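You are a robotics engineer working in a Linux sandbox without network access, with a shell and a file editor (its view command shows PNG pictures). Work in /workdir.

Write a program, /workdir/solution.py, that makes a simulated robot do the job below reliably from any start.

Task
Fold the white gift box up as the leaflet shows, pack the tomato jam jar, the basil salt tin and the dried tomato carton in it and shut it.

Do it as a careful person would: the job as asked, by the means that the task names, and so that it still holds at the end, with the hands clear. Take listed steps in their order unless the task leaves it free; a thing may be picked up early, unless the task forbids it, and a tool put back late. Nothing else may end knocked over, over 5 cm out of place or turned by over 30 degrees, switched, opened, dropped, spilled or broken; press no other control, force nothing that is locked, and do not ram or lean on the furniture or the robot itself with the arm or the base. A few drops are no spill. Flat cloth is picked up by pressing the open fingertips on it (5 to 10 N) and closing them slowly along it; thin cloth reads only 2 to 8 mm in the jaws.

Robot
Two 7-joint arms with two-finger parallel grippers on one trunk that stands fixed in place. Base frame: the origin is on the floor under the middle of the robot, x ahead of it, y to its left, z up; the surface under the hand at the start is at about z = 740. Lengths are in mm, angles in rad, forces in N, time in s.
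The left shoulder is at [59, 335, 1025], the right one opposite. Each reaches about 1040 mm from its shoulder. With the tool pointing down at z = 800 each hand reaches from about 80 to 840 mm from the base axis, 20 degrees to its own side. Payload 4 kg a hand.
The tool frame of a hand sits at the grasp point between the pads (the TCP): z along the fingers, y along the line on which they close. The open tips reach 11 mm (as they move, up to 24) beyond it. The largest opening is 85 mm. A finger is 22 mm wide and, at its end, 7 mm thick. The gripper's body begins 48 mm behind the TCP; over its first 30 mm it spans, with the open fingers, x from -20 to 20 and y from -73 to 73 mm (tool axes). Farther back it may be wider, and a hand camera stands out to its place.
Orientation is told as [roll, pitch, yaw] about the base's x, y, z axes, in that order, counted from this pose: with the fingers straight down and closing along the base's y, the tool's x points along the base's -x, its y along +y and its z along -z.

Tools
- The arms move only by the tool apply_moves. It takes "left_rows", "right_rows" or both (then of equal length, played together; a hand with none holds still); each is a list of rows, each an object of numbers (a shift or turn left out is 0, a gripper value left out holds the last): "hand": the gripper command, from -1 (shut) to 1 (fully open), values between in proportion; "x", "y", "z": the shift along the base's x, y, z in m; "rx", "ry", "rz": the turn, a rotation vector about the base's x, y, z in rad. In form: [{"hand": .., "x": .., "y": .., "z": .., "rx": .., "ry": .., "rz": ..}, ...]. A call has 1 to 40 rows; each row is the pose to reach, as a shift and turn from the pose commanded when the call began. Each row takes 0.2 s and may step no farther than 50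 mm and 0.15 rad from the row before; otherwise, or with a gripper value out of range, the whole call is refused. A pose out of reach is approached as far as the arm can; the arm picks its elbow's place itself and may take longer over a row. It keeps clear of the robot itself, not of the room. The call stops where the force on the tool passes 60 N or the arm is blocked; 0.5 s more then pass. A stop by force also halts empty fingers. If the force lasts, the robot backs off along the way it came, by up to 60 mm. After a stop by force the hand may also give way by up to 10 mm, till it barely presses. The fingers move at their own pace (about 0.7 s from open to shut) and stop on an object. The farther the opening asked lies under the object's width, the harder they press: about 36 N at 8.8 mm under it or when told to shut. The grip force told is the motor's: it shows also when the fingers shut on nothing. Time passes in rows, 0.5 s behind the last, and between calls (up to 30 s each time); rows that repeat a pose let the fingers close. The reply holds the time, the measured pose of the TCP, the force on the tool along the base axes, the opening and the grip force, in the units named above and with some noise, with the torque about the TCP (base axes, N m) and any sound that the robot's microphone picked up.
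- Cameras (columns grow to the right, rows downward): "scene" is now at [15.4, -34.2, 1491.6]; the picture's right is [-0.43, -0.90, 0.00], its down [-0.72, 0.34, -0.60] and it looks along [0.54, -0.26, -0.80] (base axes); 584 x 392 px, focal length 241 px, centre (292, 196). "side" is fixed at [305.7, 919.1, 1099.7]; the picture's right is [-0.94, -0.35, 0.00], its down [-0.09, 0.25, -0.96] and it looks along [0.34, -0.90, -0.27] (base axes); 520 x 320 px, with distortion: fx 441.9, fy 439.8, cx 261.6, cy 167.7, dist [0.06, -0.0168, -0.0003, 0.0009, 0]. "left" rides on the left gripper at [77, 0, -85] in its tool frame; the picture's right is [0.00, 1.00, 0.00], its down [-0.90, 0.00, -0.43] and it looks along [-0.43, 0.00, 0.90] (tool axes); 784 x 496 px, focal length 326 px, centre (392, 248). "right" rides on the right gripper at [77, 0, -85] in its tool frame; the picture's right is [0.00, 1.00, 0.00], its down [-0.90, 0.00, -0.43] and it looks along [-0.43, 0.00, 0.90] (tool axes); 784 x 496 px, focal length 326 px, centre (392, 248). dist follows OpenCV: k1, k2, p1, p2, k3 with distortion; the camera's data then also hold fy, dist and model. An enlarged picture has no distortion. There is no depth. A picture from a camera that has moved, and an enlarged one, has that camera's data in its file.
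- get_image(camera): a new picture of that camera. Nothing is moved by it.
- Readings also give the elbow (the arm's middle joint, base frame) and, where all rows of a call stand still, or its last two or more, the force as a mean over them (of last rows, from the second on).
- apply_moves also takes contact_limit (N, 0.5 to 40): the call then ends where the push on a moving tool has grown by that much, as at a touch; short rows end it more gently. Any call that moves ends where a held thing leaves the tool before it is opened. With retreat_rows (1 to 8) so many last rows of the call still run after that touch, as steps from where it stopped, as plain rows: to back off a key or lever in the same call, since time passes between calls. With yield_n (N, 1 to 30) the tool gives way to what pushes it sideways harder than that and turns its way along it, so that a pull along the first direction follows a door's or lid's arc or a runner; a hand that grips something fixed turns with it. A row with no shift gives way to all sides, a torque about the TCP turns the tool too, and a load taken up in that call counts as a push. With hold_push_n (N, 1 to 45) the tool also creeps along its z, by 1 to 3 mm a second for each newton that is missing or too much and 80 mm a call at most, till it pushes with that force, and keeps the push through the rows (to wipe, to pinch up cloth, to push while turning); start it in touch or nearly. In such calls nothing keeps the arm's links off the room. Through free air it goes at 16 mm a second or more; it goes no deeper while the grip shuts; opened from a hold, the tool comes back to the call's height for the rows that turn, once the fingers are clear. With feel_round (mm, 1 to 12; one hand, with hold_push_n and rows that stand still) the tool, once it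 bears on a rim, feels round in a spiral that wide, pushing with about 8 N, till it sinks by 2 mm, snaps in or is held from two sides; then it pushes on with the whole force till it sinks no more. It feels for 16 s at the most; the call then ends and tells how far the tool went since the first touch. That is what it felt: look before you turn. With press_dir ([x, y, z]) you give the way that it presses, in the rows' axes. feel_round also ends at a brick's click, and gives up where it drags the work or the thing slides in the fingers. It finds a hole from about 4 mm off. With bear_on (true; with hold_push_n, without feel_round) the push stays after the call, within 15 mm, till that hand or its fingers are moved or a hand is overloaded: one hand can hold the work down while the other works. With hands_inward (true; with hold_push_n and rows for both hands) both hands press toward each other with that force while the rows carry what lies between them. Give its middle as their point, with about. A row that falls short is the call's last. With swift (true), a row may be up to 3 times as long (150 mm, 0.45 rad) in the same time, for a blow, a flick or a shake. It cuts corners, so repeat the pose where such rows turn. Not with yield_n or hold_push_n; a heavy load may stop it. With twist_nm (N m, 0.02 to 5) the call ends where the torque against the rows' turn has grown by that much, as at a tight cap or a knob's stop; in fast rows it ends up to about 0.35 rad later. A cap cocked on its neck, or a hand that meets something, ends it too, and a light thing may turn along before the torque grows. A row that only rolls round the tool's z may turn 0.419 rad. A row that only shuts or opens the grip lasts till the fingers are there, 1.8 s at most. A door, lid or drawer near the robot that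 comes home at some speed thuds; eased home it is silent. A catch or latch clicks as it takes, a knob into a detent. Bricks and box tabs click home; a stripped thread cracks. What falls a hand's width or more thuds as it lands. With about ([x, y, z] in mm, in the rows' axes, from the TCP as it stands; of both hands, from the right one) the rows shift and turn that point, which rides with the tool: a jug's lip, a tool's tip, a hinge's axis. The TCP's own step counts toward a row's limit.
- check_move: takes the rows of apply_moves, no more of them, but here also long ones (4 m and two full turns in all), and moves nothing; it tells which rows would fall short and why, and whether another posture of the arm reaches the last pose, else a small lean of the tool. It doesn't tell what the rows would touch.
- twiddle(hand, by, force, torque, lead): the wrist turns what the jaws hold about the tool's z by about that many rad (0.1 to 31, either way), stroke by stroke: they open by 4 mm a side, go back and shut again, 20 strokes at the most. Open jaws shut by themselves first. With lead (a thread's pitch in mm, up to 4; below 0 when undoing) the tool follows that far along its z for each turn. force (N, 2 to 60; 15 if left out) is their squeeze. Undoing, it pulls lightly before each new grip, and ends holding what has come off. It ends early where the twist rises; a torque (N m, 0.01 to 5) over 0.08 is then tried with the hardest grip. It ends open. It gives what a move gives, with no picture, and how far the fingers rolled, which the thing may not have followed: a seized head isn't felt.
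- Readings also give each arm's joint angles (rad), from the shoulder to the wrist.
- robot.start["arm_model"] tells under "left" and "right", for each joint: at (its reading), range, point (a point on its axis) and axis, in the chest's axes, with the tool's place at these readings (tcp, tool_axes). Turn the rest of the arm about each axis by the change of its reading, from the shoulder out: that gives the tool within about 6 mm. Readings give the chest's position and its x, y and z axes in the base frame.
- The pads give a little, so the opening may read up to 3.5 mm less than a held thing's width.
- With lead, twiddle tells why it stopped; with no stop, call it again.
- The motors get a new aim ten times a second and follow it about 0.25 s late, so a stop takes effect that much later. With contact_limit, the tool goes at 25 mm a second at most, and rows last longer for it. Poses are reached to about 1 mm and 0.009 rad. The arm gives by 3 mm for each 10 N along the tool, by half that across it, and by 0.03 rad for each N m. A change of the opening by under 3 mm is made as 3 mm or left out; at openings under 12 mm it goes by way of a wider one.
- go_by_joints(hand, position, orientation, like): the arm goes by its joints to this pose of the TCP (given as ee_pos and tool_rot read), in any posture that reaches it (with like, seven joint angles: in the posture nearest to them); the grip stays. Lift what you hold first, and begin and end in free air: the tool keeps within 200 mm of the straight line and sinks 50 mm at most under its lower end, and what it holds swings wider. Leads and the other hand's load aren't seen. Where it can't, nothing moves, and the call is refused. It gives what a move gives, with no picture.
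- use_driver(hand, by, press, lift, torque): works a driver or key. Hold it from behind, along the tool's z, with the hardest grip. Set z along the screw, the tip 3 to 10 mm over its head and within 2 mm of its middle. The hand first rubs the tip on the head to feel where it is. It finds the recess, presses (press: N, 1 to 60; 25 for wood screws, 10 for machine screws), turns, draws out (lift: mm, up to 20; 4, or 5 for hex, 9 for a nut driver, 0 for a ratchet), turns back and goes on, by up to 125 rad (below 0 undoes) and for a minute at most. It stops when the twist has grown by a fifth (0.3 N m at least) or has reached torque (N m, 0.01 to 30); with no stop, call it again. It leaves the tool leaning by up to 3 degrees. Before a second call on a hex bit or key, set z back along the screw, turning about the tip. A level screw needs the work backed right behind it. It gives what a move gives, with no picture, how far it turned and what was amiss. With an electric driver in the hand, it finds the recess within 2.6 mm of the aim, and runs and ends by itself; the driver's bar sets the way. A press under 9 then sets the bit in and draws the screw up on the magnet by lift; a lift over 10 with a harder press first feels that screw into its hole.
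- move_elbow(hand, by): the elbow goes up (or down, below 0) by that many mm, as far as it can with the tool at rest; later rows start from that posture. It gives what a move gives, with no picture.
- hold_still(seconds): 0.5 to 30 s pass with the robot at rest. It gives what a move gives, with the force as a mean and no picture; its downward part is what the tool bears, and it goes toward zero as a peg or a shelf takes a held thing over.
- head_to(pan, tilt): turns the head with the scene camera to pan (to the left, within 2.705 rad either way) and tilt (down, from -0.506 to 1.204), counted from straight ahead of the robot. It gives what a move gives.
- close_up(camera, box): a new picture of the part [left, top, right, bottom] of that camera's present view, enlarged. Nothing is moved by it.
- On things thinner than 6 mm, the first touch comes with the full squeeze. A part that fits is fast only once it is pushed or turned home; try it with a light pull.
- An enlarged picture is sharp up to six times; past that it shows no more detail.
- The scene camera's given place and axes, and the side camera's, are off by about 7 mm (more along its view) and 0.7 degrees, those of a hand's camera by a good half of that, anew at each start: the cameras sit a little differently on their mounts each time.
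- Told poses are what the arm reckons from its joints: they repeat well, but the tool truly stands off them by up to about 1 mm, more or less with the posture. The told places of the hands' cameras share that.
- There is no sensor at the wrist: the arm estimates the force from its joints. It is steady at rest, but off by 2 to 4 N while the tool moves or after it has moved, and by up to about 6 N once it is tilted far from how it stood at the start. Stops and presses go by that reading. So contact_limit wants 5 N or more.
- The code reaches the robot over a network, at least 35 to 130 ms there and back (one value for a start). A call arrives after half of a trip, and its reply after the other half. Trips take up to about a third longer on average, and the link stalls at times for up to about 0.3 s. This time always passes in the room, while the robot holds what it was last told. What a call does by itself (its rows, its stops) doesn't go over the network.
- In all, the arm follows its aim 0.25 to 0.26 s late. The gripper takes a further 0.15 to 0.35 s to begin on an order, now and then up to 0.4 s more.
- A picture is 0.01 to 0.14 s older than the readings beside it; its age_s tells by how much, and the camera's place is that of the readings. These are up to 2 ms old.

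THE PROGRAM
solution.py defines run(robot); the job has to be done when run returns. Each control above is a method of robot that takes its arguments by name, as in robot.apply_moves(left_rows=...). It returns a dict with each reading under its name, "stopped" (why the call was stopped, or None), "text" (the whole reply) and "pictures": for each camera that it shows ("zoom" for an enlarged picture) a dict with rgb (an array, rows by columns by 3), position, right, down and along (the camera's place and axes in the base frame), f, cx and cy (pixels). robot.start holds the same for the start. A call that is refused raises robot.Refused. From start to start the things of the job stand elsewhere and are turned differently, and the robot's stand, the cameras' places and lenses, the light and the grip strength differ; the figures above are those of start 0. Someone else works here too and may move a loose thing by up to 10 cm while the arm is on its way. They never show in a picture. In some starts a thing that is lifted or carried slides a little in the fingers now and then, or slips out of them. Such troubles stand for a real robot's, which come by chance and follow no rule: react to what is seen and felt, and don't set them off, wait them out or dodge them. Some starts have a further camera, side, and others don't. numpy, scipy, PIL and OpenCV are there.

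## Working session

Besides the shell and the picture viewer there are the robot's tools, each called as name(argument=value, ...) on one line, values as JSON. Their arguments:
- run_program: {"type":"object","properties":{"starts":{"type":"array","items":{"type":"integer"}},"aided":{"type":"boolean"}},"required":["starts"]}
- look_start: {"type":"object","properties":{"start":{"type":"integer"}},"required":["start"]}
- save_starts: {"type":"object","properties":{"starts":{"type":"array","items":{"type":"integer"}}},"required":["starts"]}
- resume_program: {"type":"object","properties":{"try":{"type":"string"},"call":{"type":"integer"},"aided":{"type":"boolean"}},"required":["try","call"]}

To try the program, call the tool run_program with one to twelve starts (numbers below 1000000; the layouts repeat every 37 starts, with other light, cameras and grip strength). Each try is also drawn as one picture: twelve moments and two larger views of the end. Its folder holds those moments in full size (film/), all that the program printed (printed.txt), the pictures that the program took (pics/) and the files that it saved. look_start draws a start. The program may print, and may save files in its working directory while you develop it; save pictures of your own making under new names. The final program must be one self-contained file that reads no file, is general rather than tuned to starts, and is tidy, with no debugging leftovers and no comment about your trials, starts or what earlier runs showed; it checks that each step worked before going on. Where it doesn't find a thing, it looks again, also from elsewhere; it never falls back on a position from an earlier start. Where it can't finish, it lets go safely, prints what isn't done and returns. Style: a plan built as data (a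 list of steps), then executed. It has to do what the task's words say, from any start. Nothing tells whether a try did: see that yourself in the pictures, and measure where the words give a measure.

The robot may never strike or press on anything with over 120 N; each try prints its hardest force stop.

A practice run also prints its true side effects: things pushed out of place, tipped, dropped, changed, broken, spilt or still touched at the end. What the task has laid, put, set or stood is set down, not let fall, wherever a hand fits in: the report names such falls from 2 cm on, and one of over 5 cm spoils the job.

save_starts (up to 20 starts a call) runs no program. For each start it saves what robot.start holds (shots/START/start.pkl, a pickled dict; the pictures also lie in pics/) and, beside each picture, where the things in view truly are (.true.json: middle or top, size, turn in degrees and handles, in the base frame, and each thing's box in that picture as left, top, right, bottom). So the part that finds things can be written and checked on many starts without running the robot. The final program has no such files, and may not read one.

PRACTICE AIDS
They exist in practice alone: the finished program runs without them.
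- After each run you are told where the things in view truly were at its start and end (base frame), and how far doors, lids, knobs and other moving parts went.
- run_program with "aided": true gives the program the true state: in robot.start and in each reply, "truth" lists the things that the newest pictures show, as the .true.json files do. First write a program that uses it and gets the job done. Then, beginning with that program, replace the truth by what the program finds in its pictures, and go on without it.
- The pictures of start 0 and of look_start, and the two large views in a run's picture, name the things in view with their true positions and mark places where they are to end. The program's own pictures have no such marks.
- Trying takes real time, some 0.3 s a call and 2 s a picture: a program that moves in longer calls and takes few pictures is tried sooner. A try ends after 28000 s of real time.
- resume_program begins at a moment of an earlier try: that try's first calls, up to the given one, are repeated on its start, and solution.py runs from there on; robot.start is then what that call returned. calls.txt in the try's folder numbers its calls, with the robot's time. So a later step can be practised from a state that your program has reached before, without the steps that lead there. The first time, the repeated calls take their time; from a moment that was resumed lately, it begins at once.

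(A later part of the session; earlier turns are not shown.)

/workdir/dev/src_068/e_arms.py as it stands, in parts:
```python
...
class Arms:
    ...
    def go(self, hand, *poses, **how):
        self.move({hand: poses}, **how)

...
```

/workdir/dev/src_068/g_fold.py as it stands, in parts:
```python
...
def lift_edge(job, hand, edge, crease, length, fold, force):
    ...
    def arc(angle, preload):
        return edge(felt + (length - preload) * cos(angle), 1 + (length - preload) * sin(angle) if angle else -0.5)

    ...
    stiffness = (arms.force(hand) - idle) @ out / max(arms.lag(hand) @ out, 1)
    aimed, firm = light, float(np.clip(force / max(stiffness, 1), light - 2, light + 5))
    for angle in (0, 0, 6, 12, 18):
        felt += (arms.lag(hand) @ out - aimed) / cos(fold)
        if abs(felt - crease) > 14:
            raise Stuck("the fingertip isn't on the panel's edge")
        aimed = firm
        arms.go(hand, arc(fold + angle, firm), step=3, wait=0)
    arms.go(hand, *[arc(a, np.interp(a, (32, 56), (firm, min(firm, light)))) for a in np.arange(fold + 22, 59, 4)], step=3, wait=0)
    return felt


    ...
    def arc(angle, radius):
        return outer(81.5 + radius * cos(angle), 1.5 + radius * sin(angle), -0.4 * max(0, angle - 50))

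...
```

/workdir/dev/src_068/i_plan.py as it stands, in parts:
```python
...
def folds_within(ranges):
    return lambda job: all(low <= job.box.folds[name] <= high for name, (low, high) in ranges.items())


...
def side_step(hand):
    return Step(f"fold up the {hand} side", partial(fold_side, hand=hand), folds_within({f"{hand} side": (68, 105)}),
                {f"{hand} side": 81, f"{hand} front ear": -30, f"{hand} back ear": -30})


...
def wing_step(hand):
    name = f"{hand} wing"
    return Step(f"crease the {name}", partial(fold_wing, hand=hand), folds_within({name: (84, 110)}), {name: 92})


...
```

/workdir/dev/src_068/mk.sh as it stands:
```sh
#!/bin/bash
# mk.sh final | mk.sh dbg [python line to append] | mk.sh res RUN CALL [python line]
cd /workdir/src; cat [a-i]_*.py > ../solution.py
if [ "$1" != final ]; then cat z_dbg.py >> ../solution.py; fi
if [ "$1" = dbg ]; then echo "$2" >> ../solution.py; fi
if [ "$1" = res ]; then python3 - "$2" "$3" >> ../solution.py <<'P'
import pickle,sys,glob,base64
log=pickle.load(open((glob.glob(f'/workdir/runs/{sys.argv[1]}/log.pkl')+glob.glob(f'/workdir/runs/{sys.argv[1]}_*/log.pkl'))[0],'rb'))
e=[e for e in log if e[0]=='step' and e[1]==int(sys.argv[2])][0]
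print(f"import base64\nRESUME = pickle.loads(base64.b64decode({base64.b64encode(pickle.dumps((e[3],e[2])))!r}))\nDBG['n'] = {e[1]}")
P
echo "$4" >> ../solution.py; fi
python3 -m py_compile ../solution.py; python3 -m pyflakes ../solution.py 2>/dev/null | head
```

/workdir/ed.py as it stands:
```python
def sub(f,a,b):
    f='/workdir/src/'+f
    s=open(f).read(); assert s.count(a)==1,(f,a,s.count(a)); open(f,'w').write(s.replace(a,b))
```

```bash
cd /workdir/src; cat a_head.py e_arms.py f_job.py
```

```text
"""Fold the white gift box from its flat blank, pack the three goods in it and shut it.

Lengths are in mm and angles in degrees. The box's own axes are u (across, to the robot's left when
the lid points at the robot), v (from the front wall to the lid) and w (up from the table).
"""
import math
from contextlib import suppress
from dataclasses import dataclass, field, replace
from functools import partial
from typing import Callable, NamedTuple

import cv2
import numpy as np
from scipy.ndimage import map_coordinates
from scipy.spatial.transform import Rotation

TABLE = 740.0
HANDS = ("left", "right")
SIGN = {"left": 1, "right": -1}
OTHER = {"left": "right", "right": "left"}


class Stuck(Exception):
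    """A move or a look did not give what the step needs."""


class Lost(Stuck):
    """What the fingers held has left them."""


def vec(*values):
    return np.array(values, float)


def unit(v):
    return v / np.maximum(np.linalg.norm(v, axis=-1, keepdims=True), 1e-9)


def cos(deg):
    return math.cos(math.radians(deg))


def sin(deg):
    return math.sin(math.radians(deg))


def wrap(deg, span=360):
    return (deg + span / 2) % span - span / 2


def turn(axis, deg):
    """Rotation matrix about "x", "y", "z" or a unit vector."""
    x, y, z = np.eye(3)["xyz".index(axis)] if isinstance(axis, str) else axis
    k = np.array([[0, -z, y], [z, 0, -x], [-y, x, 0]])
    return np.eye(3) + sin(deg) * k + (1 - cos(deg)) * k @ k


# ---------------------------------------------------------------- the arms

TIP = 24.0
DOWN = np.diag([-1.0, 1.0, -1.0])
CAMERA_BACK, CAMERA_FRONT, CAMERA_OUT = 0, 180, 270
FACE = -11.0
SHOULDERS = {hand: vec(59, s * 335, 1025) for hand, s in SIGN.items()}
WRIST, REACH = 309.5, 724.0


class Pose(NamedTuple):
    at: np.ndarray
    axes: np.ndarray
    opening: float = 0.0

    def shifted(self, by):
        return self._replace(at=self.at + by)

    def wrist(self):
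        return self.at - WRIST * self.axes[:, 2]


def within_reach(hand, pose):
    """The pose, leant toward the shoulder about its fingertip as far as the arm's length makes necessary."""
    tip = pose.at + TIP * pose.axes[:, 2]
    for _ in range(60):
        if np.linalg.norm(pose.wrist() - SHOULDERS[hand]) <= REACH:
            break
        axes = turn(unit(np.cross(pose.axes[:, 2], tip - SHOULDERS[hand])), 0.5) @ pose.axes
        pose = Pose(tip - TIP * axes[:, 2], axes, pose.opening)
    return pose


def finger(box, u, v, w, spin, lean_u=0.0, lean_v=0.0, opening=0.0, edge=0.0, depth=TIP):
    """The tool with its tip at (u, v, w) and its top leaning toward +u and +v.

    Spin 0 has the camera on the lid's side and 270 toward +u. With edge=FACE it is the tip's
    edge on the side away from the camera that lies at the point.
    """
    axes = turn("z", box.yaw) @ turn("x", -lean_v) @ turn("y", lean_u) @ turn("z", spin - 90) @ DOWN
    return Pose(box.at(u, v, w) - axes @ vec(edge, 0, depth), axes, opening)


def lean_and_heading(hand, axes):
    """Split an orientation into a lean and a turn about the vertical, within the span that the wrist allows."""
    upright = Rotation.align_vectors([[0, 0, -1]], [axes[:, 2]])[0]
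    x = upright.apply(axes[:, 0])
    s = SIGN[hand]
    return -upright.as_rotvec(), s * (wrap(s * math.degrees(math.atan2(-x[1], -x[0])) - 135) + 135)


def turning(hand, a, b, count=4):
    """Poses from a to b that keep the wrist off its stop."""
    (lean_a, head_a), (lean_b, head_b) = lean_and_heading(hand, a.axes), lean_and_heading(hand, b.axes)
    return [Pose(a.at + k * (b.at - a.at), Rotation.from_rotvec(lean_a + k * (lean_b - lean_a)).as_matrix()
                 @ turn("z", head_a + k * (head_b - head_a)) @ DOWN, b.opening) for k in np.arange(1, count + 1) / count]


class Arms:
    """Moves the hands along lists of poses and keeps track of what they were last told."""

    def __init__(self, robot):
        self.robot, self.state = robot, robot.start
        self.aim = {hand: self.pose(hand) for hand in HANDS}
        self.clicks = 0

    def pose(self, hand):
        axes = Rotation.from_euler("xyz", self.state[f"{hand}_tool_rot"]).as_matrix() @ DOWN
        return Pose(vec(*self.state[f"{hand}_ee_pos"]), axes, min(85.0, self.state[f"{hand}_opening"]))

    def lag(self, hand):
        """How far the hand is held off its aim; the arm is a spring, so this tells the push."""
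        return self.pose(hand).at - self.aim[hand].at

    def call(self, name, **arguments):
        try:
            self.state = getattr(self.robot, name)(**arguments)
        except self.robot.Refused as refusal:
            raise Stuck(f"{name} was refused: {refusal}")
        self.clicks += sum(line.count("click") for line in self.state["text"].splitlines() if line.startswith("heard"))

    def aim_where_it_is(self, hands):
        for hand in hands:
            self.aim[hand] = self.pose(hand)._replace(opening=self.aim[hand].opening)

    def rows(self, paths, step, swing):
        """Both hands' paths, cut into equally many rows of at most step mm and swing rad."""
        rows = {hand: [self.aim[hand]] for hand in paths}
        for i in range(max(map(len, paths.values()))):
            legs = {}
            for hand, path in paths.items():
                a, b = rows[hand][-1], within_reach(hand, path[min(i, len(path) - 1)])
                legs[hand] = a, b, Rotation.from_matrix(b.axes @ a.axes.T).as_rotvec()
            need = max(max(np.linalg.norm(b.at - a.at) / step, np.linalg.norm(spin) / swing, 0.01 * abs(b.opening - a.opening))
                       for a, b, spin in legs.values())
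            count = math.ceil(need - 1e-3)
            for hand, (a, b, spin) in legs.items():
                rows[hand] += [Pose(a.at + k * (b.at - a.at), Rotation.from_rotvec(k * spin).as_matrix() @ a.axes, b.opening)
                               for k in np.arange(1, count + 1) / max(count, 1)]
        return rows

    def move(self, paths, step=30.0, swing=0.12, wait=1, airborne=False, **options):
        """Play the paths. An airborne right arm near the side wall goes in short stretches and minds its elbow."""
        rows = {hand: poses[1:] + poses[-1:] * wait for hand, poses in self.rows(paths, step, swing).items()}
        near_wall = airborne and any(pose.wrist()[1] < -120 for pose in rows.get("right", ()))
        length = 4 if near_wall else 40
        for first in range(0, max(map(len, rows.values())), length):
            if near_wall:
                self.mind_elbow()
            batch = {hand: poses[first:first + length] for hand, poses in rows.items()}
            self.call("apply_moves", **options,
                      **{f"{hand}_rows": [self.row(hand, pose) for pose in poses] for hand, poses in batch.items()})
            self.aim.update({hand: poses[-1] for hand, poses in batch.items()})
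            short = [line for line in self.state["text"].splitlines() if "out of reach" in line]
            if self.state["stopped"] or short:
                self.aim_where_it_is(HANDS if "commanded pose is now the measured" in self.state["text"] else paths)
                why = self.state["stopped"] or short[0]
                raise Lost(why) if "left the tool" in why else Stuck(why)

    def row(self, hand, pose):
        aim = self.aim[hand]
        values = (pose.opening / 42.5 - 1, *(pose.at - aim.at) / 1000, *Rotation.from_matrix(pose.axes @ aim.axes.T).as_rotvec())
        return dict(zip(("hand", "x", "y", "z", "rx", "ry", "rz"), map(float, values)))

    def go(self, hand, *poses, **how):
        self.move({hand: poses}, **how)

    def force(self, hand):
        return vec(*self.state[f"{hand}_contact_force"])

    def push(self, hand):
        return self.force(hand)[2]

    def press(self, hand, pose, force, brace=0):
        """Come down on what lies a little above pose and bear on it with about this force, braced by a sideways shift."""
        idle = self.push(hand)
        self.go(hand, pose, step=6)
        sunk = self.lag(hand)[2]
        if sunk < 2:
            raise Stuck("nothing lies under the fingertip")
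        stiffness = np.clip((self.push(hand) - idle) / sunk, 1.5, 3.5)
        if force / stiffness > sunk + 2:
            self.go(hand, pose.shifted(brace + vec(0, 0, sunk - force / stiffness)), step=4)

    def travel(self, goals, height=110):
        """Up, across and down. Two hands that have far to turn do it apart, each on its own side."""
        ends = {}
        for hand, goal in goals.items():
            top = max(TABLE + TIP + height, goal.at[2])
            ends[hand] = [pose.shifted(vec(0, 0, max(0, top - pose.at[2]))) for pose in (self.aim[hand], goal)]
        far = any(abs(lean_and_heading(hand, a.axes)[1] - lean_and_heading(hand, b.axes)[1]) > 60 for hand, (a, b) in ends.items())
        middle = np.mean([pose.at[1] for pair in ends.values() for pose in pair])
        paths = {}
        for hand, pair in ends.items():
            s = SIGN[hand]
            apart = [pose.shifted(vec(0, s * max(0, 160 - s * (pose.at[1] - middle)), 0)) for pose in pair]
            a, b = apart if far and len(goals) == 2 else pair
            paths[hand] = [pair[0], a, *turning(hand, a, b), pair[1], goals[hand]]
        self.move(paths, step=40, swing=0.145, airborne=True)

    def mind_elbow(self):
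        """Bring the right elbow up if it hangs out toward the side wall."""
        elbow = vec(*self.state["right_elbow"]) - SHOULDERS["right"]
        arm = unit(self.pose("right").wrist() - SHOULDERS["right"])
        outward = unit(elbow - (elbow @ arm) * arm) @ unit(np.cross(arm, [0, 0, 1]))
        if elbow[1] < 170 and outward > (0.25 if elbow[1] > -20 else 0.12):
            self.call("move_elbow", hand="right", by=200)

    def back_off(self):
        """Ease off, let go of anything pinched and draw both hands back along their fingers, clear of the work."""
        def eased(hand):
            return self.pose(hand)._replace(opening=self.aim[hand].opening)

        def opened(hand):
            pinching = self.pose(hand).opening > 1.5
            return self.aim[hand]._replace(opening=min(85, self.pose(hand).opening + 12)) if pinching else self.aim[hand]

        def drawn_back(hand):
            aim = self.aim[hand]
            return aim.shifted(-50 * aim.axes[:, 2] * (aim.at[2] < TABLE + 220))

        with suppress(Stuck):
            self.mind_elbow()
        for stage in (eased, opened, drawn_back):
            with suppress(Stuck):
                self.move({hand: [stage(hand)] for hand in HANDS}, step=10, wait=2)


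# ---------------------------------------------------------------- what is known of the work

LOCKED = {"front wall": 90, "wall top": 84, "inner wall": 95, "left side": 89, "right side": 89,
          "left front ear": 90, "right front ear": 90}


class Job:
    def __init__(self, robot):
        self.robot, self.arms = robot, Arms(robot)
        self.mounts = {camera: np.zeros(6) for camera in (*HANDS, "scene")}
        self.box = Box(580, 60, 50)
        self.found = self.calibrated = self.locked = False
        self.places = {}
        self.packed = {}
        self.lane = 170.0
        self.table_edge = None
        self.drag_gain = 1.15

    def view(self, camera):
        return View(camera, self.robot.get_image(camera=camera)["pictures"][camera], self.mounts[camera])

    def clear_height(self):
        """A height at which a fingertip passes over the box."""
        placed = self.box.placings()
        return 45 - TABLE + max((PANELS[name].corners @ r.T + t)[:, 2].max() for name, (r, t) in placed.items())

    def travel(self, **goals):
        self.arms.travel(goals, max(100, self.clear_height()))

    def views_of_box(self, nudge=0, aslant=False):
        """Both hands' pictures of the box from above its two sides; aslant, they show a lid's height better."""
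        v, w, lean = (0, 170, 40) if aslant else (55, 150, 15)
        x, y, _ = self.box.at(0, v, 0)
        over = Box(np.clip(x + nudge, 380, 600), np.clip(y, -60, 220), 90)
        self.travel(**{hand: finger(over, s * 80, 0, w, s * CAMERA_OUT, s * lean) for hand, s in SIGN.items()})
        return [self.view(hand) for hand in HANDS]

    def look(self, expected=None):
        """Bring the box's place and folds up to date; look from elsewhere if the pictures don't bear it out."""
        expected = expected or {}
        for nudge in (0, -60, 60):
            try:
                views = self.views_of_box(nudge, aslant=expected.get("lid", 0) > 45)
            except Stuck:
                self.arms.back_off()
                continue
            box = find_box(self.box, views, expected, LOCKED if self.locked else (), not self.calibrated)
            if box:
                self.box = box
                return views
        raise Stuck("the box can't be made out")

    def note_goods(self, views):
        for good in GOODS:
            places = [place for place in (find_good(good, view) for view in views) if place is not None]
            if places:
                self.places[good] = places[0]

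    def in_box_axes(self, place):
        return self.box.local(vec(*place[:2], TABLE))[:2]

    def floor(self, place):
        """How high above the table a good stands at this place: on the tray's bottom or on the table itself."""
        return CARD if np.abs(self.in_box_axes(place)).max() < 84 else 0

    def sight(self, good, camera):
        """Where a new picture shows the good, in the tray or outside it, or None."""
        view = self.view(camera)
        for floor in (CARD, 0):
            place = find_good(good, view, TABLE + floor)
            if place is not None and self.floor(place) == floor:
                return place
```

```bash
cd /workdir/src; cat z_dbg.py; cat h_pack.py
```

```text
# ================= DEBUG LAYER =================
import pickle, time, sys
ABBR = {"left side": "LS", "right side": "RS", "left front ear": "LFE", "right front ear": "RFE", "left back ear": "LBE", "right back ear": "RBE", "front wall": "FW", "wall top": "WT", "inner wall": "IW", "back wall": "BW", "lid": "LID", "flap": "FL", "left wing": "LW", "right wing": "RW"}
DBG = {"folds": dict.fromkeys(CREASES, 0.0), "pose": None, "log": [], "shown": dict.fromkeys(CREASES, 0.0), "job": None, "n": 0, "goods": {}}
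LOGF = open("moves.txt", "w", buffering=1); STEPF = open("steps.txt", "w", buffering=1)
def _mine(n):
    n = n.replace("white gift box ", "").replace("lid wing", "wing").replace("lid flap", "flap")
    return n.replace("left", "R#").replace("right", "left").replace("R#", "right")
def _truth(r):
    for t in r.get("truth") or []:
        if t["name"] == "white gift box":
            d = 81.5 * (1 - cos(t["tilt"]))
            DBG["pose"] = (t["centre"][0] + d * sin(t["yaw"]), t["centre"][1] - d * cos(t["yaw"]), t["yaw"], t["tilt"])
        elif "now" in t: DBG["folds"][_mine(t["name"])] = t["now"]
        elif "gift" not in t["name"] and "centre" in t: DBG["goods"][t["name"]] = (*t["centre"], t.get("yaw"), t.get("tilt"))
class Spy:
    def __init__(self, robot): self.r, self.start, self.Refused = robot, robot.start, robot.Refused
    def __getattr__(self, name):
        def f(**kw):
            r = getattr(self.r, name)(**kw); _truth(r); DBG["n"] += 1
            if name == "get_image": DBG["log"].append(("pic", DBG["n"], kw["camera"], DBG["pose"], dict(DBG["folds"]), dict(DBG["goods"])))
            if "time_s" in r: DBG["t"] = r["time_s"]; DBG["r"] = r
            return r
        return f
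def _line(arms, tag):
    r = arms.state; box = DBG["job"].box
    s = f"{DBG['n']} t={r['time_s']} {tag}"
    for h in HANDS:
        p = arms.pose(h); f = vec(*r[h + "_contact_force"]) @ turn("z", box.yaw)
        s += f" {h[0].upper()}{np.round(box.local(p.at + p.axes[:, 2] * TIP), 1).tolist()} e{np.linalg.norm(arms.lag(h)):.1f} f{np.round(f).astype(int).tolist()}" + (f" o{p.opening:.1f}/{r[h + '_gripper_force']:.0f}" if p.opening > 1 else "")
    s += f" elb{r['right_elbow'][1]:.0f}"
    if DBG["pose"]: s += " box%.0f,%.0f,%.0f,%.0f" % DBG["pose"]
    for n in CREASES:
        if abs(DBG["folds"][n] - DBG["shown"][n]) >= 1.5: s += f" {ABBR[n]}={DBG['folds'][n]:.0f}"; DBG["shown"][n] = DBG["folds"][n]
    extra = [l[:200] for l in r["text"].split("\n") if not any(l.startswith(k) for k in ("time_s", "left_", "right_", "chest", "head", "stops so far", "left joints", "right joints"))]
    print(s.replace(", ", ","), *extra, file=LOGF)
    extra = [e for e in extra if "hardest" not in e]
    if any("heard" not in e for e in extra): print("  !", DBG["n"], tag, *extra)
_move = Arms.move
def _m(self, *a, **k):
    f = sys._getframe(1)
    while f.f_code.co_name in ("go", "travel"): f = f.f_back
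    try: _move(self, *a, **k)
    finally: _line(self, f"{f.f_code.co_name}:{f.f_lineno}")
Arms.move = _m
_look = Job.look
def _l(self, expected=None):
    before, t0 = self.box, time.process_time()
    try: views = _look(self, expected)
    finally: DBG["log"].append(("look", DBG["n"], (before.x, before.y, before.yaw, before.folds), expected, {k: v.copy() for k, v in self.mounts.items()}))
    b = self.box; s = f"  look {b.x:.0f},{b.y:.0f},{b.yaw:.1f} " + " ".join(f"{ABBR[n]}={b.folds[n]:.0f}" for n in expected or {})
    if DBG["pose"]:
        s += f" err {b.x - DBG['pose'][0]:.1f},{b.y - DBG['pose'][1]:.1f},{wrap(b.yaw - DBG['pose'][2]):.1f}"
        bad = {n: DBG["folds"][n] for n in CREASES if abs(b.folds[n] - DBG["folds"][n]) > 5}
        s += "".join(f" {ABBR[n]}:{b.folds[n]:.0f}!{v:.0f}" for n, v in bad.items())
        if OVERRIDE: self.box = b.folded(bad)
    s += " ag%d/%d" % agreement(b, views)
    print(s, file=LOGF)
    DBG["last"] = s
    return views
Job.look = _l
_carry = carry_out
def carry_out(job, step):
    DBG["job"] = job; DBG["last"] = ""; n0 = DBG["n"]; count = [0]
    print("==", step.name, file=LOGF)
    def act(j): count[0] += 1; step.act(j)
    try: return _carry(job, step._replace(act=act))
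    finally:
        print(f"{DBG['n']} t={DBG.get('t', 0):.0f} {step.name[-18:]} x{count[0]}{DBG['last']}", file=STEPF)
        state = {k: v for k, v in job.__dict__.items() if k not in ("robot", "arms", "box", "places", "packed")}
        state.update(box=(job.box.x, job.box.y, job.box.yaw, job.box.folds), places={g.name: p for g, p in job.places.items()}, packed={g.name: p for g, p in job.packed.items()},
                     aim={h: tuple(p) for h, p in job.arms.aim.items()})
        DBG["log"].append(("step", DBG["n"], step.name, pickle.loads(pickle.dumps(state))))
        pickle.dump(DBG["log"], open("log.pkl", "wb"))
_run = run
def run(robot):
    global PLAN
    _truth(robot.start)
    if RESUME:
        state, name = RESUME
        init = Job.__init__
        def patched(self, robot):
            init(self, robot); s = dict(state)
            self.box = Box(*s.pop("box")); by = {g.name: g for g in GOODS}
            self.places = {by[k]: v for k, v in s.pop("places").items()}; self.packed = {by[k]: v for k, v in s.pop("packed").items()}
            self.arms.aim = {h: Pose(*p) for h, p in s.pop("aim").items()}; self.__dict__.update(s)
            DBG["folds"].update(self.box.folds); DBG["shown"].update(self.box.folds)
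        Job.__init__ = patched
        PLAN = PLAN[[s.name for s in PLAN].index(name) + 1:]
    if UNTIL: PLAN = PLAN[:[s.name for s in PLAN].index(UNTIL) + 1]
    _run(Spy(robot))
OVERRIDE, RESUME, UNTIL = True, None, None


# ---------------------------------------------------------------- steps: packing

SHOULDER = SHOULDERS["right"]
STEEPEST_IN_BOX = 30
OVER_GOODS, OVER_WALL = 46, 66


class Grip(NamedTuple):
    """How the right hand takes a good: leaning back from the direction yaw, with the fingers closing across it."""
    good: Good
    yaw: float
    lean: float
    width: float
    spread: float

    def pose(self, x, y, yaw, lift):
        """The hand with the good's foot at (x, y), lift above the table, and the fingers spread wider than the good."""
        tip = max(5 + 11 * sin(self.lean), self.good.height - 22)
        return finger(Box(x, y, yaw), 0, 0, tip + lift, CAMERA_OUT, -self.lean, opening=min(85, self.width + self.spread), depth=22)

    def at(self, place, lift, back=0):
        pose = self.pose(*place[:2], self.yaw, lift)
        return pose.shifted(-back * pose.axes[:, 2])

    def hovering(self, place):
        """The hand drawn back from the good, so that its camera sees all of it past the fingers."""
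        pose = self.at(place, 8, 95)
        return pose.shifted(-20 * pose.axes[:, 0])

    def fits_box(self):
        return self.width == self.good.width and self.lean <= STEEPEST_IN_BOX


def choose_grip(job, good, place):
    """The most upright grip in reach, with the open fingers clear of the goods and the tray, and the arm of the wall."""
    away = math.degrees(math.atan2(place[1] - SHOULDER[1], place[0] - SHOULDER[0]))
    spread = 24
    if job.floor(place):
        ways, spread = [(job.box.yaw + good.oblong * wrap(place[2] - job.box.yaw, 180), good.width)], 12
    elif good.oblong:
        ways = [(wrap(place[2] + 90 * k), (good.width, good.length)[k % 2]) for k in range(4)]
    else:
        ways = [(away + off, good.width) for off in range(-80, 81, 20)]

    def cost(grip):
        pose = grip.at(place, 0)
        if abs(grip.yaw) > 115 + 25 * (grip.yaw > 0) or np.linalg.norm(grip.at(place, OVER_WALL).wrist() - SHOULDER) > REACH - 8:
            return math.inf
        fingers = [pose.at[:2] + s * (pose.opening / 2 + 6) * pose.axes[:2, 1] for s in (1, -1)]
        gaps = [np.linalg.norm(f - there[:2]) - other.length / 2 for other, there in job.places.items()
                if other is not good for f in fingers]
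        gap = min(29, *gaps, *(abs(np.abs(job.in_box_axes(f)).max() - 85) for f in fingers))
        walled = max(0, SHOULDER[1] + 60 - grip.hovering(place).wrist()[1])
        return grip.lean + 0.05 * abs(grip.yaw - away - 20) - 4 * gap + 0.01 * walled ** 2 + 100 * (not grip.fits_box())

    grip = min((Grip(good, yaw, lean, width, spread) for yaw, width in ways for lean in range(15, 61, 3)), key=cost)
    if cost(grip) == math.inf:
        raise Stuck(f"the {good.name} is out of reach")
    return grip


def hunt(job, good):
    """Look for a good that isn't where it was: with the head, and with the hands from several places."""
    for x, y, yaw in ((480, -160, 0), (700, -160, 10), (job.box.x, job.box.y, 90), (420, 40, 40), (680, 60, 40)):
        job.arms.travel({"right": finger(Box(x, y, yaw), 0, 0, 190, CAMERA_OUT, -25, opening=60)}, job.clear_height())
        for camera in ("right", "scene", "left"):
            place = job.sight(good, camera)
            if place is not None:
                return place
    raise Stuck(f"the {good.name} is nowhere to be seen")


def grip_force(arms):
    readings = []
    for _ in range(3):
        arms.call("hold_still", seconds=0.5)
        readings.append(arms.state["right_gripper_force"])
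    return np.mean(readings)


def pick(job, good):
    """Hover over the good until the picture shows it right under the fingers, then take it no harder than it needs."""
    arms = job.arms
    place = job.places.pop(good, None)
    for _ in range(5):
        if place is None:
            place = hunt(job, good)
        grip = choose_grip(job, good, place)
        near_box = max(arms.aim["right"].at[1], place[1]) > job.box.y - 150
        arms.travel({"right": grip.hovering(place)}, job.clear_height() if near_box else 70)
        before, place = place, job.sight(good, "right")
        if place is not None and np.linalg.norm((place - before)[:2]) < 20 and abs(wrap(place[2] - before[2], 180)) < 25:
            break
    else:
        raise Stuck(f"the {good.name} doesn't stay in view")
    job.places[good], floor = place, job.floor(place)
    grip = grip._replace(yaw=grip.yaw + good.oblong * wrap(place[2] - grip.yaw, 90))
    arms.go("right", grip.at(place, floor, 52), step=25, wait=0)
    arms.go("right", grip.at(place, floor), step=5, contact_limit=8)
    for squeeze in good.squeezes:
        grip = grip._replace(spread=-squeeze)
        with suppress(Lost):
            arms.go("right", grip.at(place, floor), wait=3)
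        if grip_force(arms) > good.force:
            return grip, place
        arms.go("right", grip._replace(spread=8).at(place, floor), wait=3)
    raise Stuck(f"the {good.name} isn't between the fingers")


def set_down(job, grip, place):
    arms, floor = job.arms, job.floor(place)
    arms.go("right", grip.at(place, floor + 14), step=12, wait=0)
    arms.go("right", grip.at(place, floor), step=4)
    opened = grip._replace(spread=9)
    arms.go("right", opened.at(place, floor), wait=3)
    arms.go("right", opened.at(place, floor, 50), opened.hovering(place), step=20)


def carry(job, grip, place, way):
    """Carry the held good through the way's (x, y, yaw, lift) and set it down under the last.

    If the arm is held up, the good goes back to where it stood; if it slips out, it is sought under the hand.
    """
    arms = job.arms
    poses = [grip.at(place, way[0][3])]
    for point in way:
        poses += turning("right", poses[-1], grip.pose(*point))
    try:
        arms.go("right", poses[0], step=15, wait=0)
        arms.go("right", *poses, step=25, airborne=True)
    except Lost:
        job.places[grip.good] = vec(*arms.pose("right").at[:2], place[2])
        raise
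    except Stuck:
        arms.mind_elbow()
        arms.go("right", *turning("right", arms.aim["right"], grip.at(place, OVER_WALL)), step=15, airborne=True)
        set_down(job, grip, place)
        raise
    x, y, yaw, _ = way[-1]
    job.places[grip.good] = vec(x, y, yaw + 90 * (grip.width != grip.good.width) if grip.good.oblong else 0)
    set_down(job, grip._replace(yaw=yaw), way[-1])


def free_spot(job, good):
    """A place on the table within easy reach, clear of the other goods and the tray."""
    others = [place[:2] for other, place in job.places.items() if other is not good] + [vec(job.box.x, job.box.y - 60)]
    spots = [vec(x, y) for x in (520, 600, 680) for y in (-170, -100, -30)]
    return max(spots, key=lambda spot: min(min(np.linalg.norm(spot - other), 130) for other in others) + spot[0] / 100)


def pack(job, good):
    """Take the good to its spot, straight in over the right side. One that can't be taken so is first set down nearer."""
    box = job.box

    def over(u, lift):
        return (*box.at(u, good.spot[1], 0)[:2], box.yaw, lift)

    job.travel(left=finger(box, 250, 20, 170, CAMERA_OUT, 15))
    grip, place = pick(job, good)
    if not grip.fits_box() and not job.floor(place):
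        carry(job, grip, place, [(*free_spot(job, good), 0, OVER_GOODS)])
        grip, place = pick(job, good)
    approach = [over(-190, OVER_GOODS), over(-145, OVER_WALL), over(good.spot[0], OVER_WALL)]
    carry(job, grip, place, [over(good.spot[0], 14)] if job.floor(place) else approach)
    place = job.sight(good, "right")
    if place is not None:
        job.places[good] = place
        if np.linalg.norm(job.in_box_axes(place) - good.spot) < 12:
            job.packed[good] = job.places.pop(good)
```

```bash
cd /workdir/src; PYTHONPATH=/workdir python3 - <<'P'
from ed import sub
sub('g_fold.py', '''    arms.go(hand, *[arc(a, np.interp(a, (32, 56), (firm, min(firm, light)))) for a in np.arange(fold + 22, 59, 4)], step=3, wait=0)
    return felt
''', '''    for angle in np.arange(fold + 22, 59, 4):
        arms.go(hand, arc(angle, np.interp(angle, (32, 56), (firm, min(firm, light)))), step=3, wait=0)
    return felt
''')
sub('i_plan.py', '''{f"{hand} side": 81, f"{hand} front ear": -30, f"{hand} back ear": -30})''', '''{f"{hand} side": 81, f"{hand} front ear": -30, f"{hand} back ear": -30}, tries=8)''')
sub('i_plan.py', '''folds_within({name: (84, 110)}), {name: 92})''', '''folds_within({name: (84, 110)}), {name: 92}, tries=8)''')
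P
./mk.sh dbg 'OVERRIDE=False; UNTIL="fold up the right side"'; grep -n "right side" -A45 ../runs/068_start895/moves.txt | cut -c1-210 | head -70
```

```text
45:== fold up the right side
46-62 t=131.6 fold_up:861 L[0.6,-0.0,11.7] e0.6 f[0,-1,1] R[-155.0,0.0,13.3] e0.5 f[-2,0,-1] elb-69 box487,172,88,0
47-62 t=131.6 fold_up:862 L[0.6,-0.0,11.7] e0.6 f[0,-1,1] R[-155.0,0.0,13.3] e0.5 f[-2,0,-1] elb-69 box487,172,88,0
48-63 t=133.0 press:593 L[-0.5,-0.1,6.9] e10.0 f[2,3,23] R[-155.1,0.3,13.4] e0.8 f[-2,0,0] elb-69 box487,172,88,0
49-64 t=134.5 press:599 L[-0.5,-0.2,6.7] e19.4 f[8,9,43] R[-155.0,0.7,13.5] e1.1 f[-2,0,0] elb-69 box488,172,88,0
50-65 t=136.0 lift_edge:828 L[-0.6,-0.3,6.7] e19.4 f[8,9,42] R[-154.9,1.0,1.3] e4.5 f[-2,3,7] elb-65 box488,172,88,0
51-66 t=138.0 lift_edge:830 L[-0.6,-0.4,6.7] e19.4 f[8,8,42] R[-145.4,-0.8,1.5] e16.8 f[-23,6,14] elb-55 box488,172,88,0
52-67 t=139.1 lift_edge:838 L[-0.0,-0.8,6.5] e19.3 f[9,8,42] R[-144.7,-1.4,1.5] e19.7 f[-26,6,10] elb-53 box488,173,88,0
53-68 t=139.9 lift_edge:838 L[0.1,-0.9,6.5] e19.4 f[9,8,42] R[-144.6,-1.5,1.5] e20.5 f[-27,5,10] elb-53 box488,173,88,0
54-69 t=141.0 lift_edge:838 L[0.3,-1.1,6.5] e19.4 f[10,7,42] R[-144.3,-1.7,1.5] e20.7 f[-26,3,4] elb-52 box489,173,88,0
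55-70 t=141.9 lift_edge:838 L[0.5,-1.3,6.5] e19.5 f[10,7,42] R[-144.1,-2.0,2.7] e21.5 f[-26,2,0] elb-52 box489,173,88,0 RS=2
56-71 t=142.7 lift_edge:838 L[1.0,-1.4,6.5] e19.6 f[10,8,43] R[-144.0,-2.0,5.7] e21.9 f[-26,2,0] elb-52 box489,173,88,0 RS=5
57-72 t=145.4 lift_edge:839 L[2.8,-3.0,6.4] e20.3 f[11,7,42] R[-112.5,-0.1,29.0] e0.8 f[-2,0,1] elb-53 box490,177,88,0 RS=0
58-73 t=149.8 bend_over:848 L[2.4,-3.3,6.5] e20.2 f[11,7,42] R[-61.0,0.4,3.4] e1.6 f[0,-1,2] elb-44 box490,176,88,0
59-74 t=153.6 bend_over:849 L[2.3,-3.6,6.6] e20.3 f[10,7,42] R[-120.1,-0.0,37.6] e0.6 f[-1,0,-1] elb-80 box491,176,88,0
60-75 t=155.2 fold_up:866 L[0.6,0.0,11.3] e0.8 f[-1,0,-1] R[-120.0,-0.6,37.5] e0.8 f[-1,0,-1] elb-80 box490,175,88,0
61-76 t=157.7 views_of_box:679 L[80.4,57.9,150.5] e0.7 f[-3,1,0] R[-80.4,51.3,150.3] e0.7 f[0,0,-2] elb-153 box490,175,88,0
62-  look 490,175,88.0 RS=1 RFE=-0 RBE=1 err -0.0,-0.2,-0.0 ag512/553
63-79 t=164.3 fold_up:861 L[0.6,-0.3,12.4] e0.8 f[-1,0,1] R[-154.3,-0.2,13.5] e0.7 f[1,0,0] elb-68 box490,175,88,0
64-79 t=164.3 fold_up:862 L[0.6,-0.3,12.4] e0.8 f[-1,0,1] R[-154.3,-0.2,13.5] e0.7 f[1,0,0] elb-68 box490,175,88,0
65-80 t=165.8 press:593 L[0.1,-0.4,6.8] e9.9 f[2,4,22] R[-154.5,0.1,13.6] e0.7 f[1,0,0] elb-68 box490,175,88,0
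66-81 t=167.2 press:599 L[-0.0,-0.4,6.6] e19.5 f[9,9,42] R[-154.5,0.3,13.8] e0.9 f[1,0,0] elb-68 box490,175,88,0
67-82 t=168.7 lift_edge:828 L[-0.1,-0.5,6.6] e19.5 f[9,9,42] R[-154.5,-0.0,1.3] e4.3 f[0,1,6] elb-66 box490,175,88,0
68-83 t=170.7 lift_edge:830 L[-0.1,-0.6,6.6] e19.5 f[9,9,42] R[-145.7,-1.0,1.4] e17.1 f[-23,6,15] elb-55 box490,175,88,0
69-84 t=171.7 lift_edge:838 L[0.0,-0.7,6.6] e19.5 f[9,8,41] R[-145.6,-1.1,1.5] e19.0 f[-26,6,11] elb-53 box490,175,88,0
70-85 t=172.6 lift_edge:838 L[-0.0,-1.0,6.6] e19.5 f[9,9,42] R[-145.5,-1.3,1.5] e19.2 f[-26,6,11] elb-54 box490,175,88,0
71-86 t=173.6 lift_edge:838 L[0.2,-1.1,6.6] e19.6 f[9,9,42] R[-145.4,-1.5,1.5] e19.6 f[-23,2,2] elb-53 box490,175,88,0
72-87 t=174.7 lift_edge:838 L[0.4,-1.2,6.6] e19.6 f[9,8,41] R[-145.2,-1.5,3.7] e20.0 f[-25,2,0] elb-53 box490,175,88,0 RS=3
73-88 t=175.5 lift_edge:838 L[0.5,-1.3,6.6] e19.7 f[9,8,41] R[-144.7,-1.9,6.3] e20.1 f[-24,2,0] elb-53 box491,175,88,0 RS=6
74-89 t=178.2 lift_edge:839 L[2.0,-2.8,6.7] e20.3 f[10,7,40] R[-113.3,0.8,28.8] e1.0 f[-1,0,-2] elb-54 box492,178,88,0 RS=0
75-90 t=183.4 bend_over:848 L[1.7,-2.9,6.7] e20.2 f[9,7,40] R[-61.8,0.1,3.5] e1.5 f[-2,1,4] elb-41 box492,177,88,0
76-91 t=186.4 bend_over:849 L[1.5,-3.0,6.7] e20.1 f[9,6,40] R[-121.5,-0.1,38.1] e0.6 f[0,0,0] elb-78 box492,177,88,0
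77-92 t=188.1 fold_up:866 L[-0.3,-0.6,11.6] e0.8 f[0,1,1] R[-121.3,-0.5,37.7] e0.7 f[0,0,0] elb-78 box491,176,88,0
78-93 t=190.5 views_of_box:679 L[80.2,58.0,150.4] e0.6 f[-1,1,0] R[-81.0,51.6,149.7] e1.1 f[0,-1,0] elb-149 box491,176,88,0
79-  look 491,176,88.2 RS=1 RFE=-0 RBE=1 err 0.4,0.3,0.2 ag518/564
80-96 t=197.1 fold_up:861 L[-0.1,0.0,12.2] e0.3 f[-1,-1,2] R[-154.1,-0.1,13.5] e0.7 f[-2,1,1] elb-70 box491,176,88,0
81-96 t=197.1 fold_up:862 L[-0.1,0.0,12.2] e0.3 f[-1,-1,2] R[-154.1,-0.1,13.5] e0.7 f[-2,1,1] elb-70 box491,176,88,0
82-97 t=198.5 press:593 L[0.1,-0.4,7.0] e10.0 f[2,5,24] R[-154.4,0.2,13.6] e0.8 f[-2,2,1] elb-70 box491,176,88,0
83-98 t=199.9 press:599 L[0.0,-0.4,6.7] e19.7 f[9,11,44] R[-154.7,0.8,13.6] e1.1 f[-2,1,1] elb-70 box491,176,88,0
84-99 t=201.4 lift_edge:828 L[-0.1,-0.4,6.7] e19.7 f[9,10,44] R[-154.5,0.2,1.2] e4.2 f[-1,1,8] elb-67 box491,176,88,0
85-100 t=203.5 lift_edge:830 L[-0.1,-0.7,6.7] e19.7 f[10,10,43] R[-145.3,-1.0,1.5] e16.6 f[-24,5,14] elb-56 box491,176,88,0
86-101 t=204.5 lift_edge:838 L[-0.1,-0.8,6.7] e19.7 f[10,10,43] R[-145.1,-1.0,1.6] e18.7 f[-27,3,10] elb-55 box491,176,88,0
87-102 t=205.3 lift_edge:838 L[0.0,-0.8,6.7] e19.7 f[10,10,43] R[-145.1,-1.1,1.6] e19.0 f[-27,3,10] elb-55 box492,176,88,0
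88-103 t=206.4 lift_edge:838 L[0.1,-1.0,6.7] e19.8 f[10,10,43] R[-145.0,-1.3,1.6] e19.2 f[-24,1,2] elb-54 box492,177,88,0
89-104 t=207.4 lift_edge:838 L[0.4,-1.0,6.7] e19.8 f[10,10,43] R[-145.0,-1.3,3.9] e19.9 f[-24,1,1] elb-54 box492,177,88,0 RS=3
90-105 t=208.3 lift_edge:838 L[0.5,-1.1,6.7] e19.8 f[10,10,43] R[-144.4,-1.6,6.5] e19.7 f[-24,2,1] elb-55 box492,177,88,0 RS=6
```

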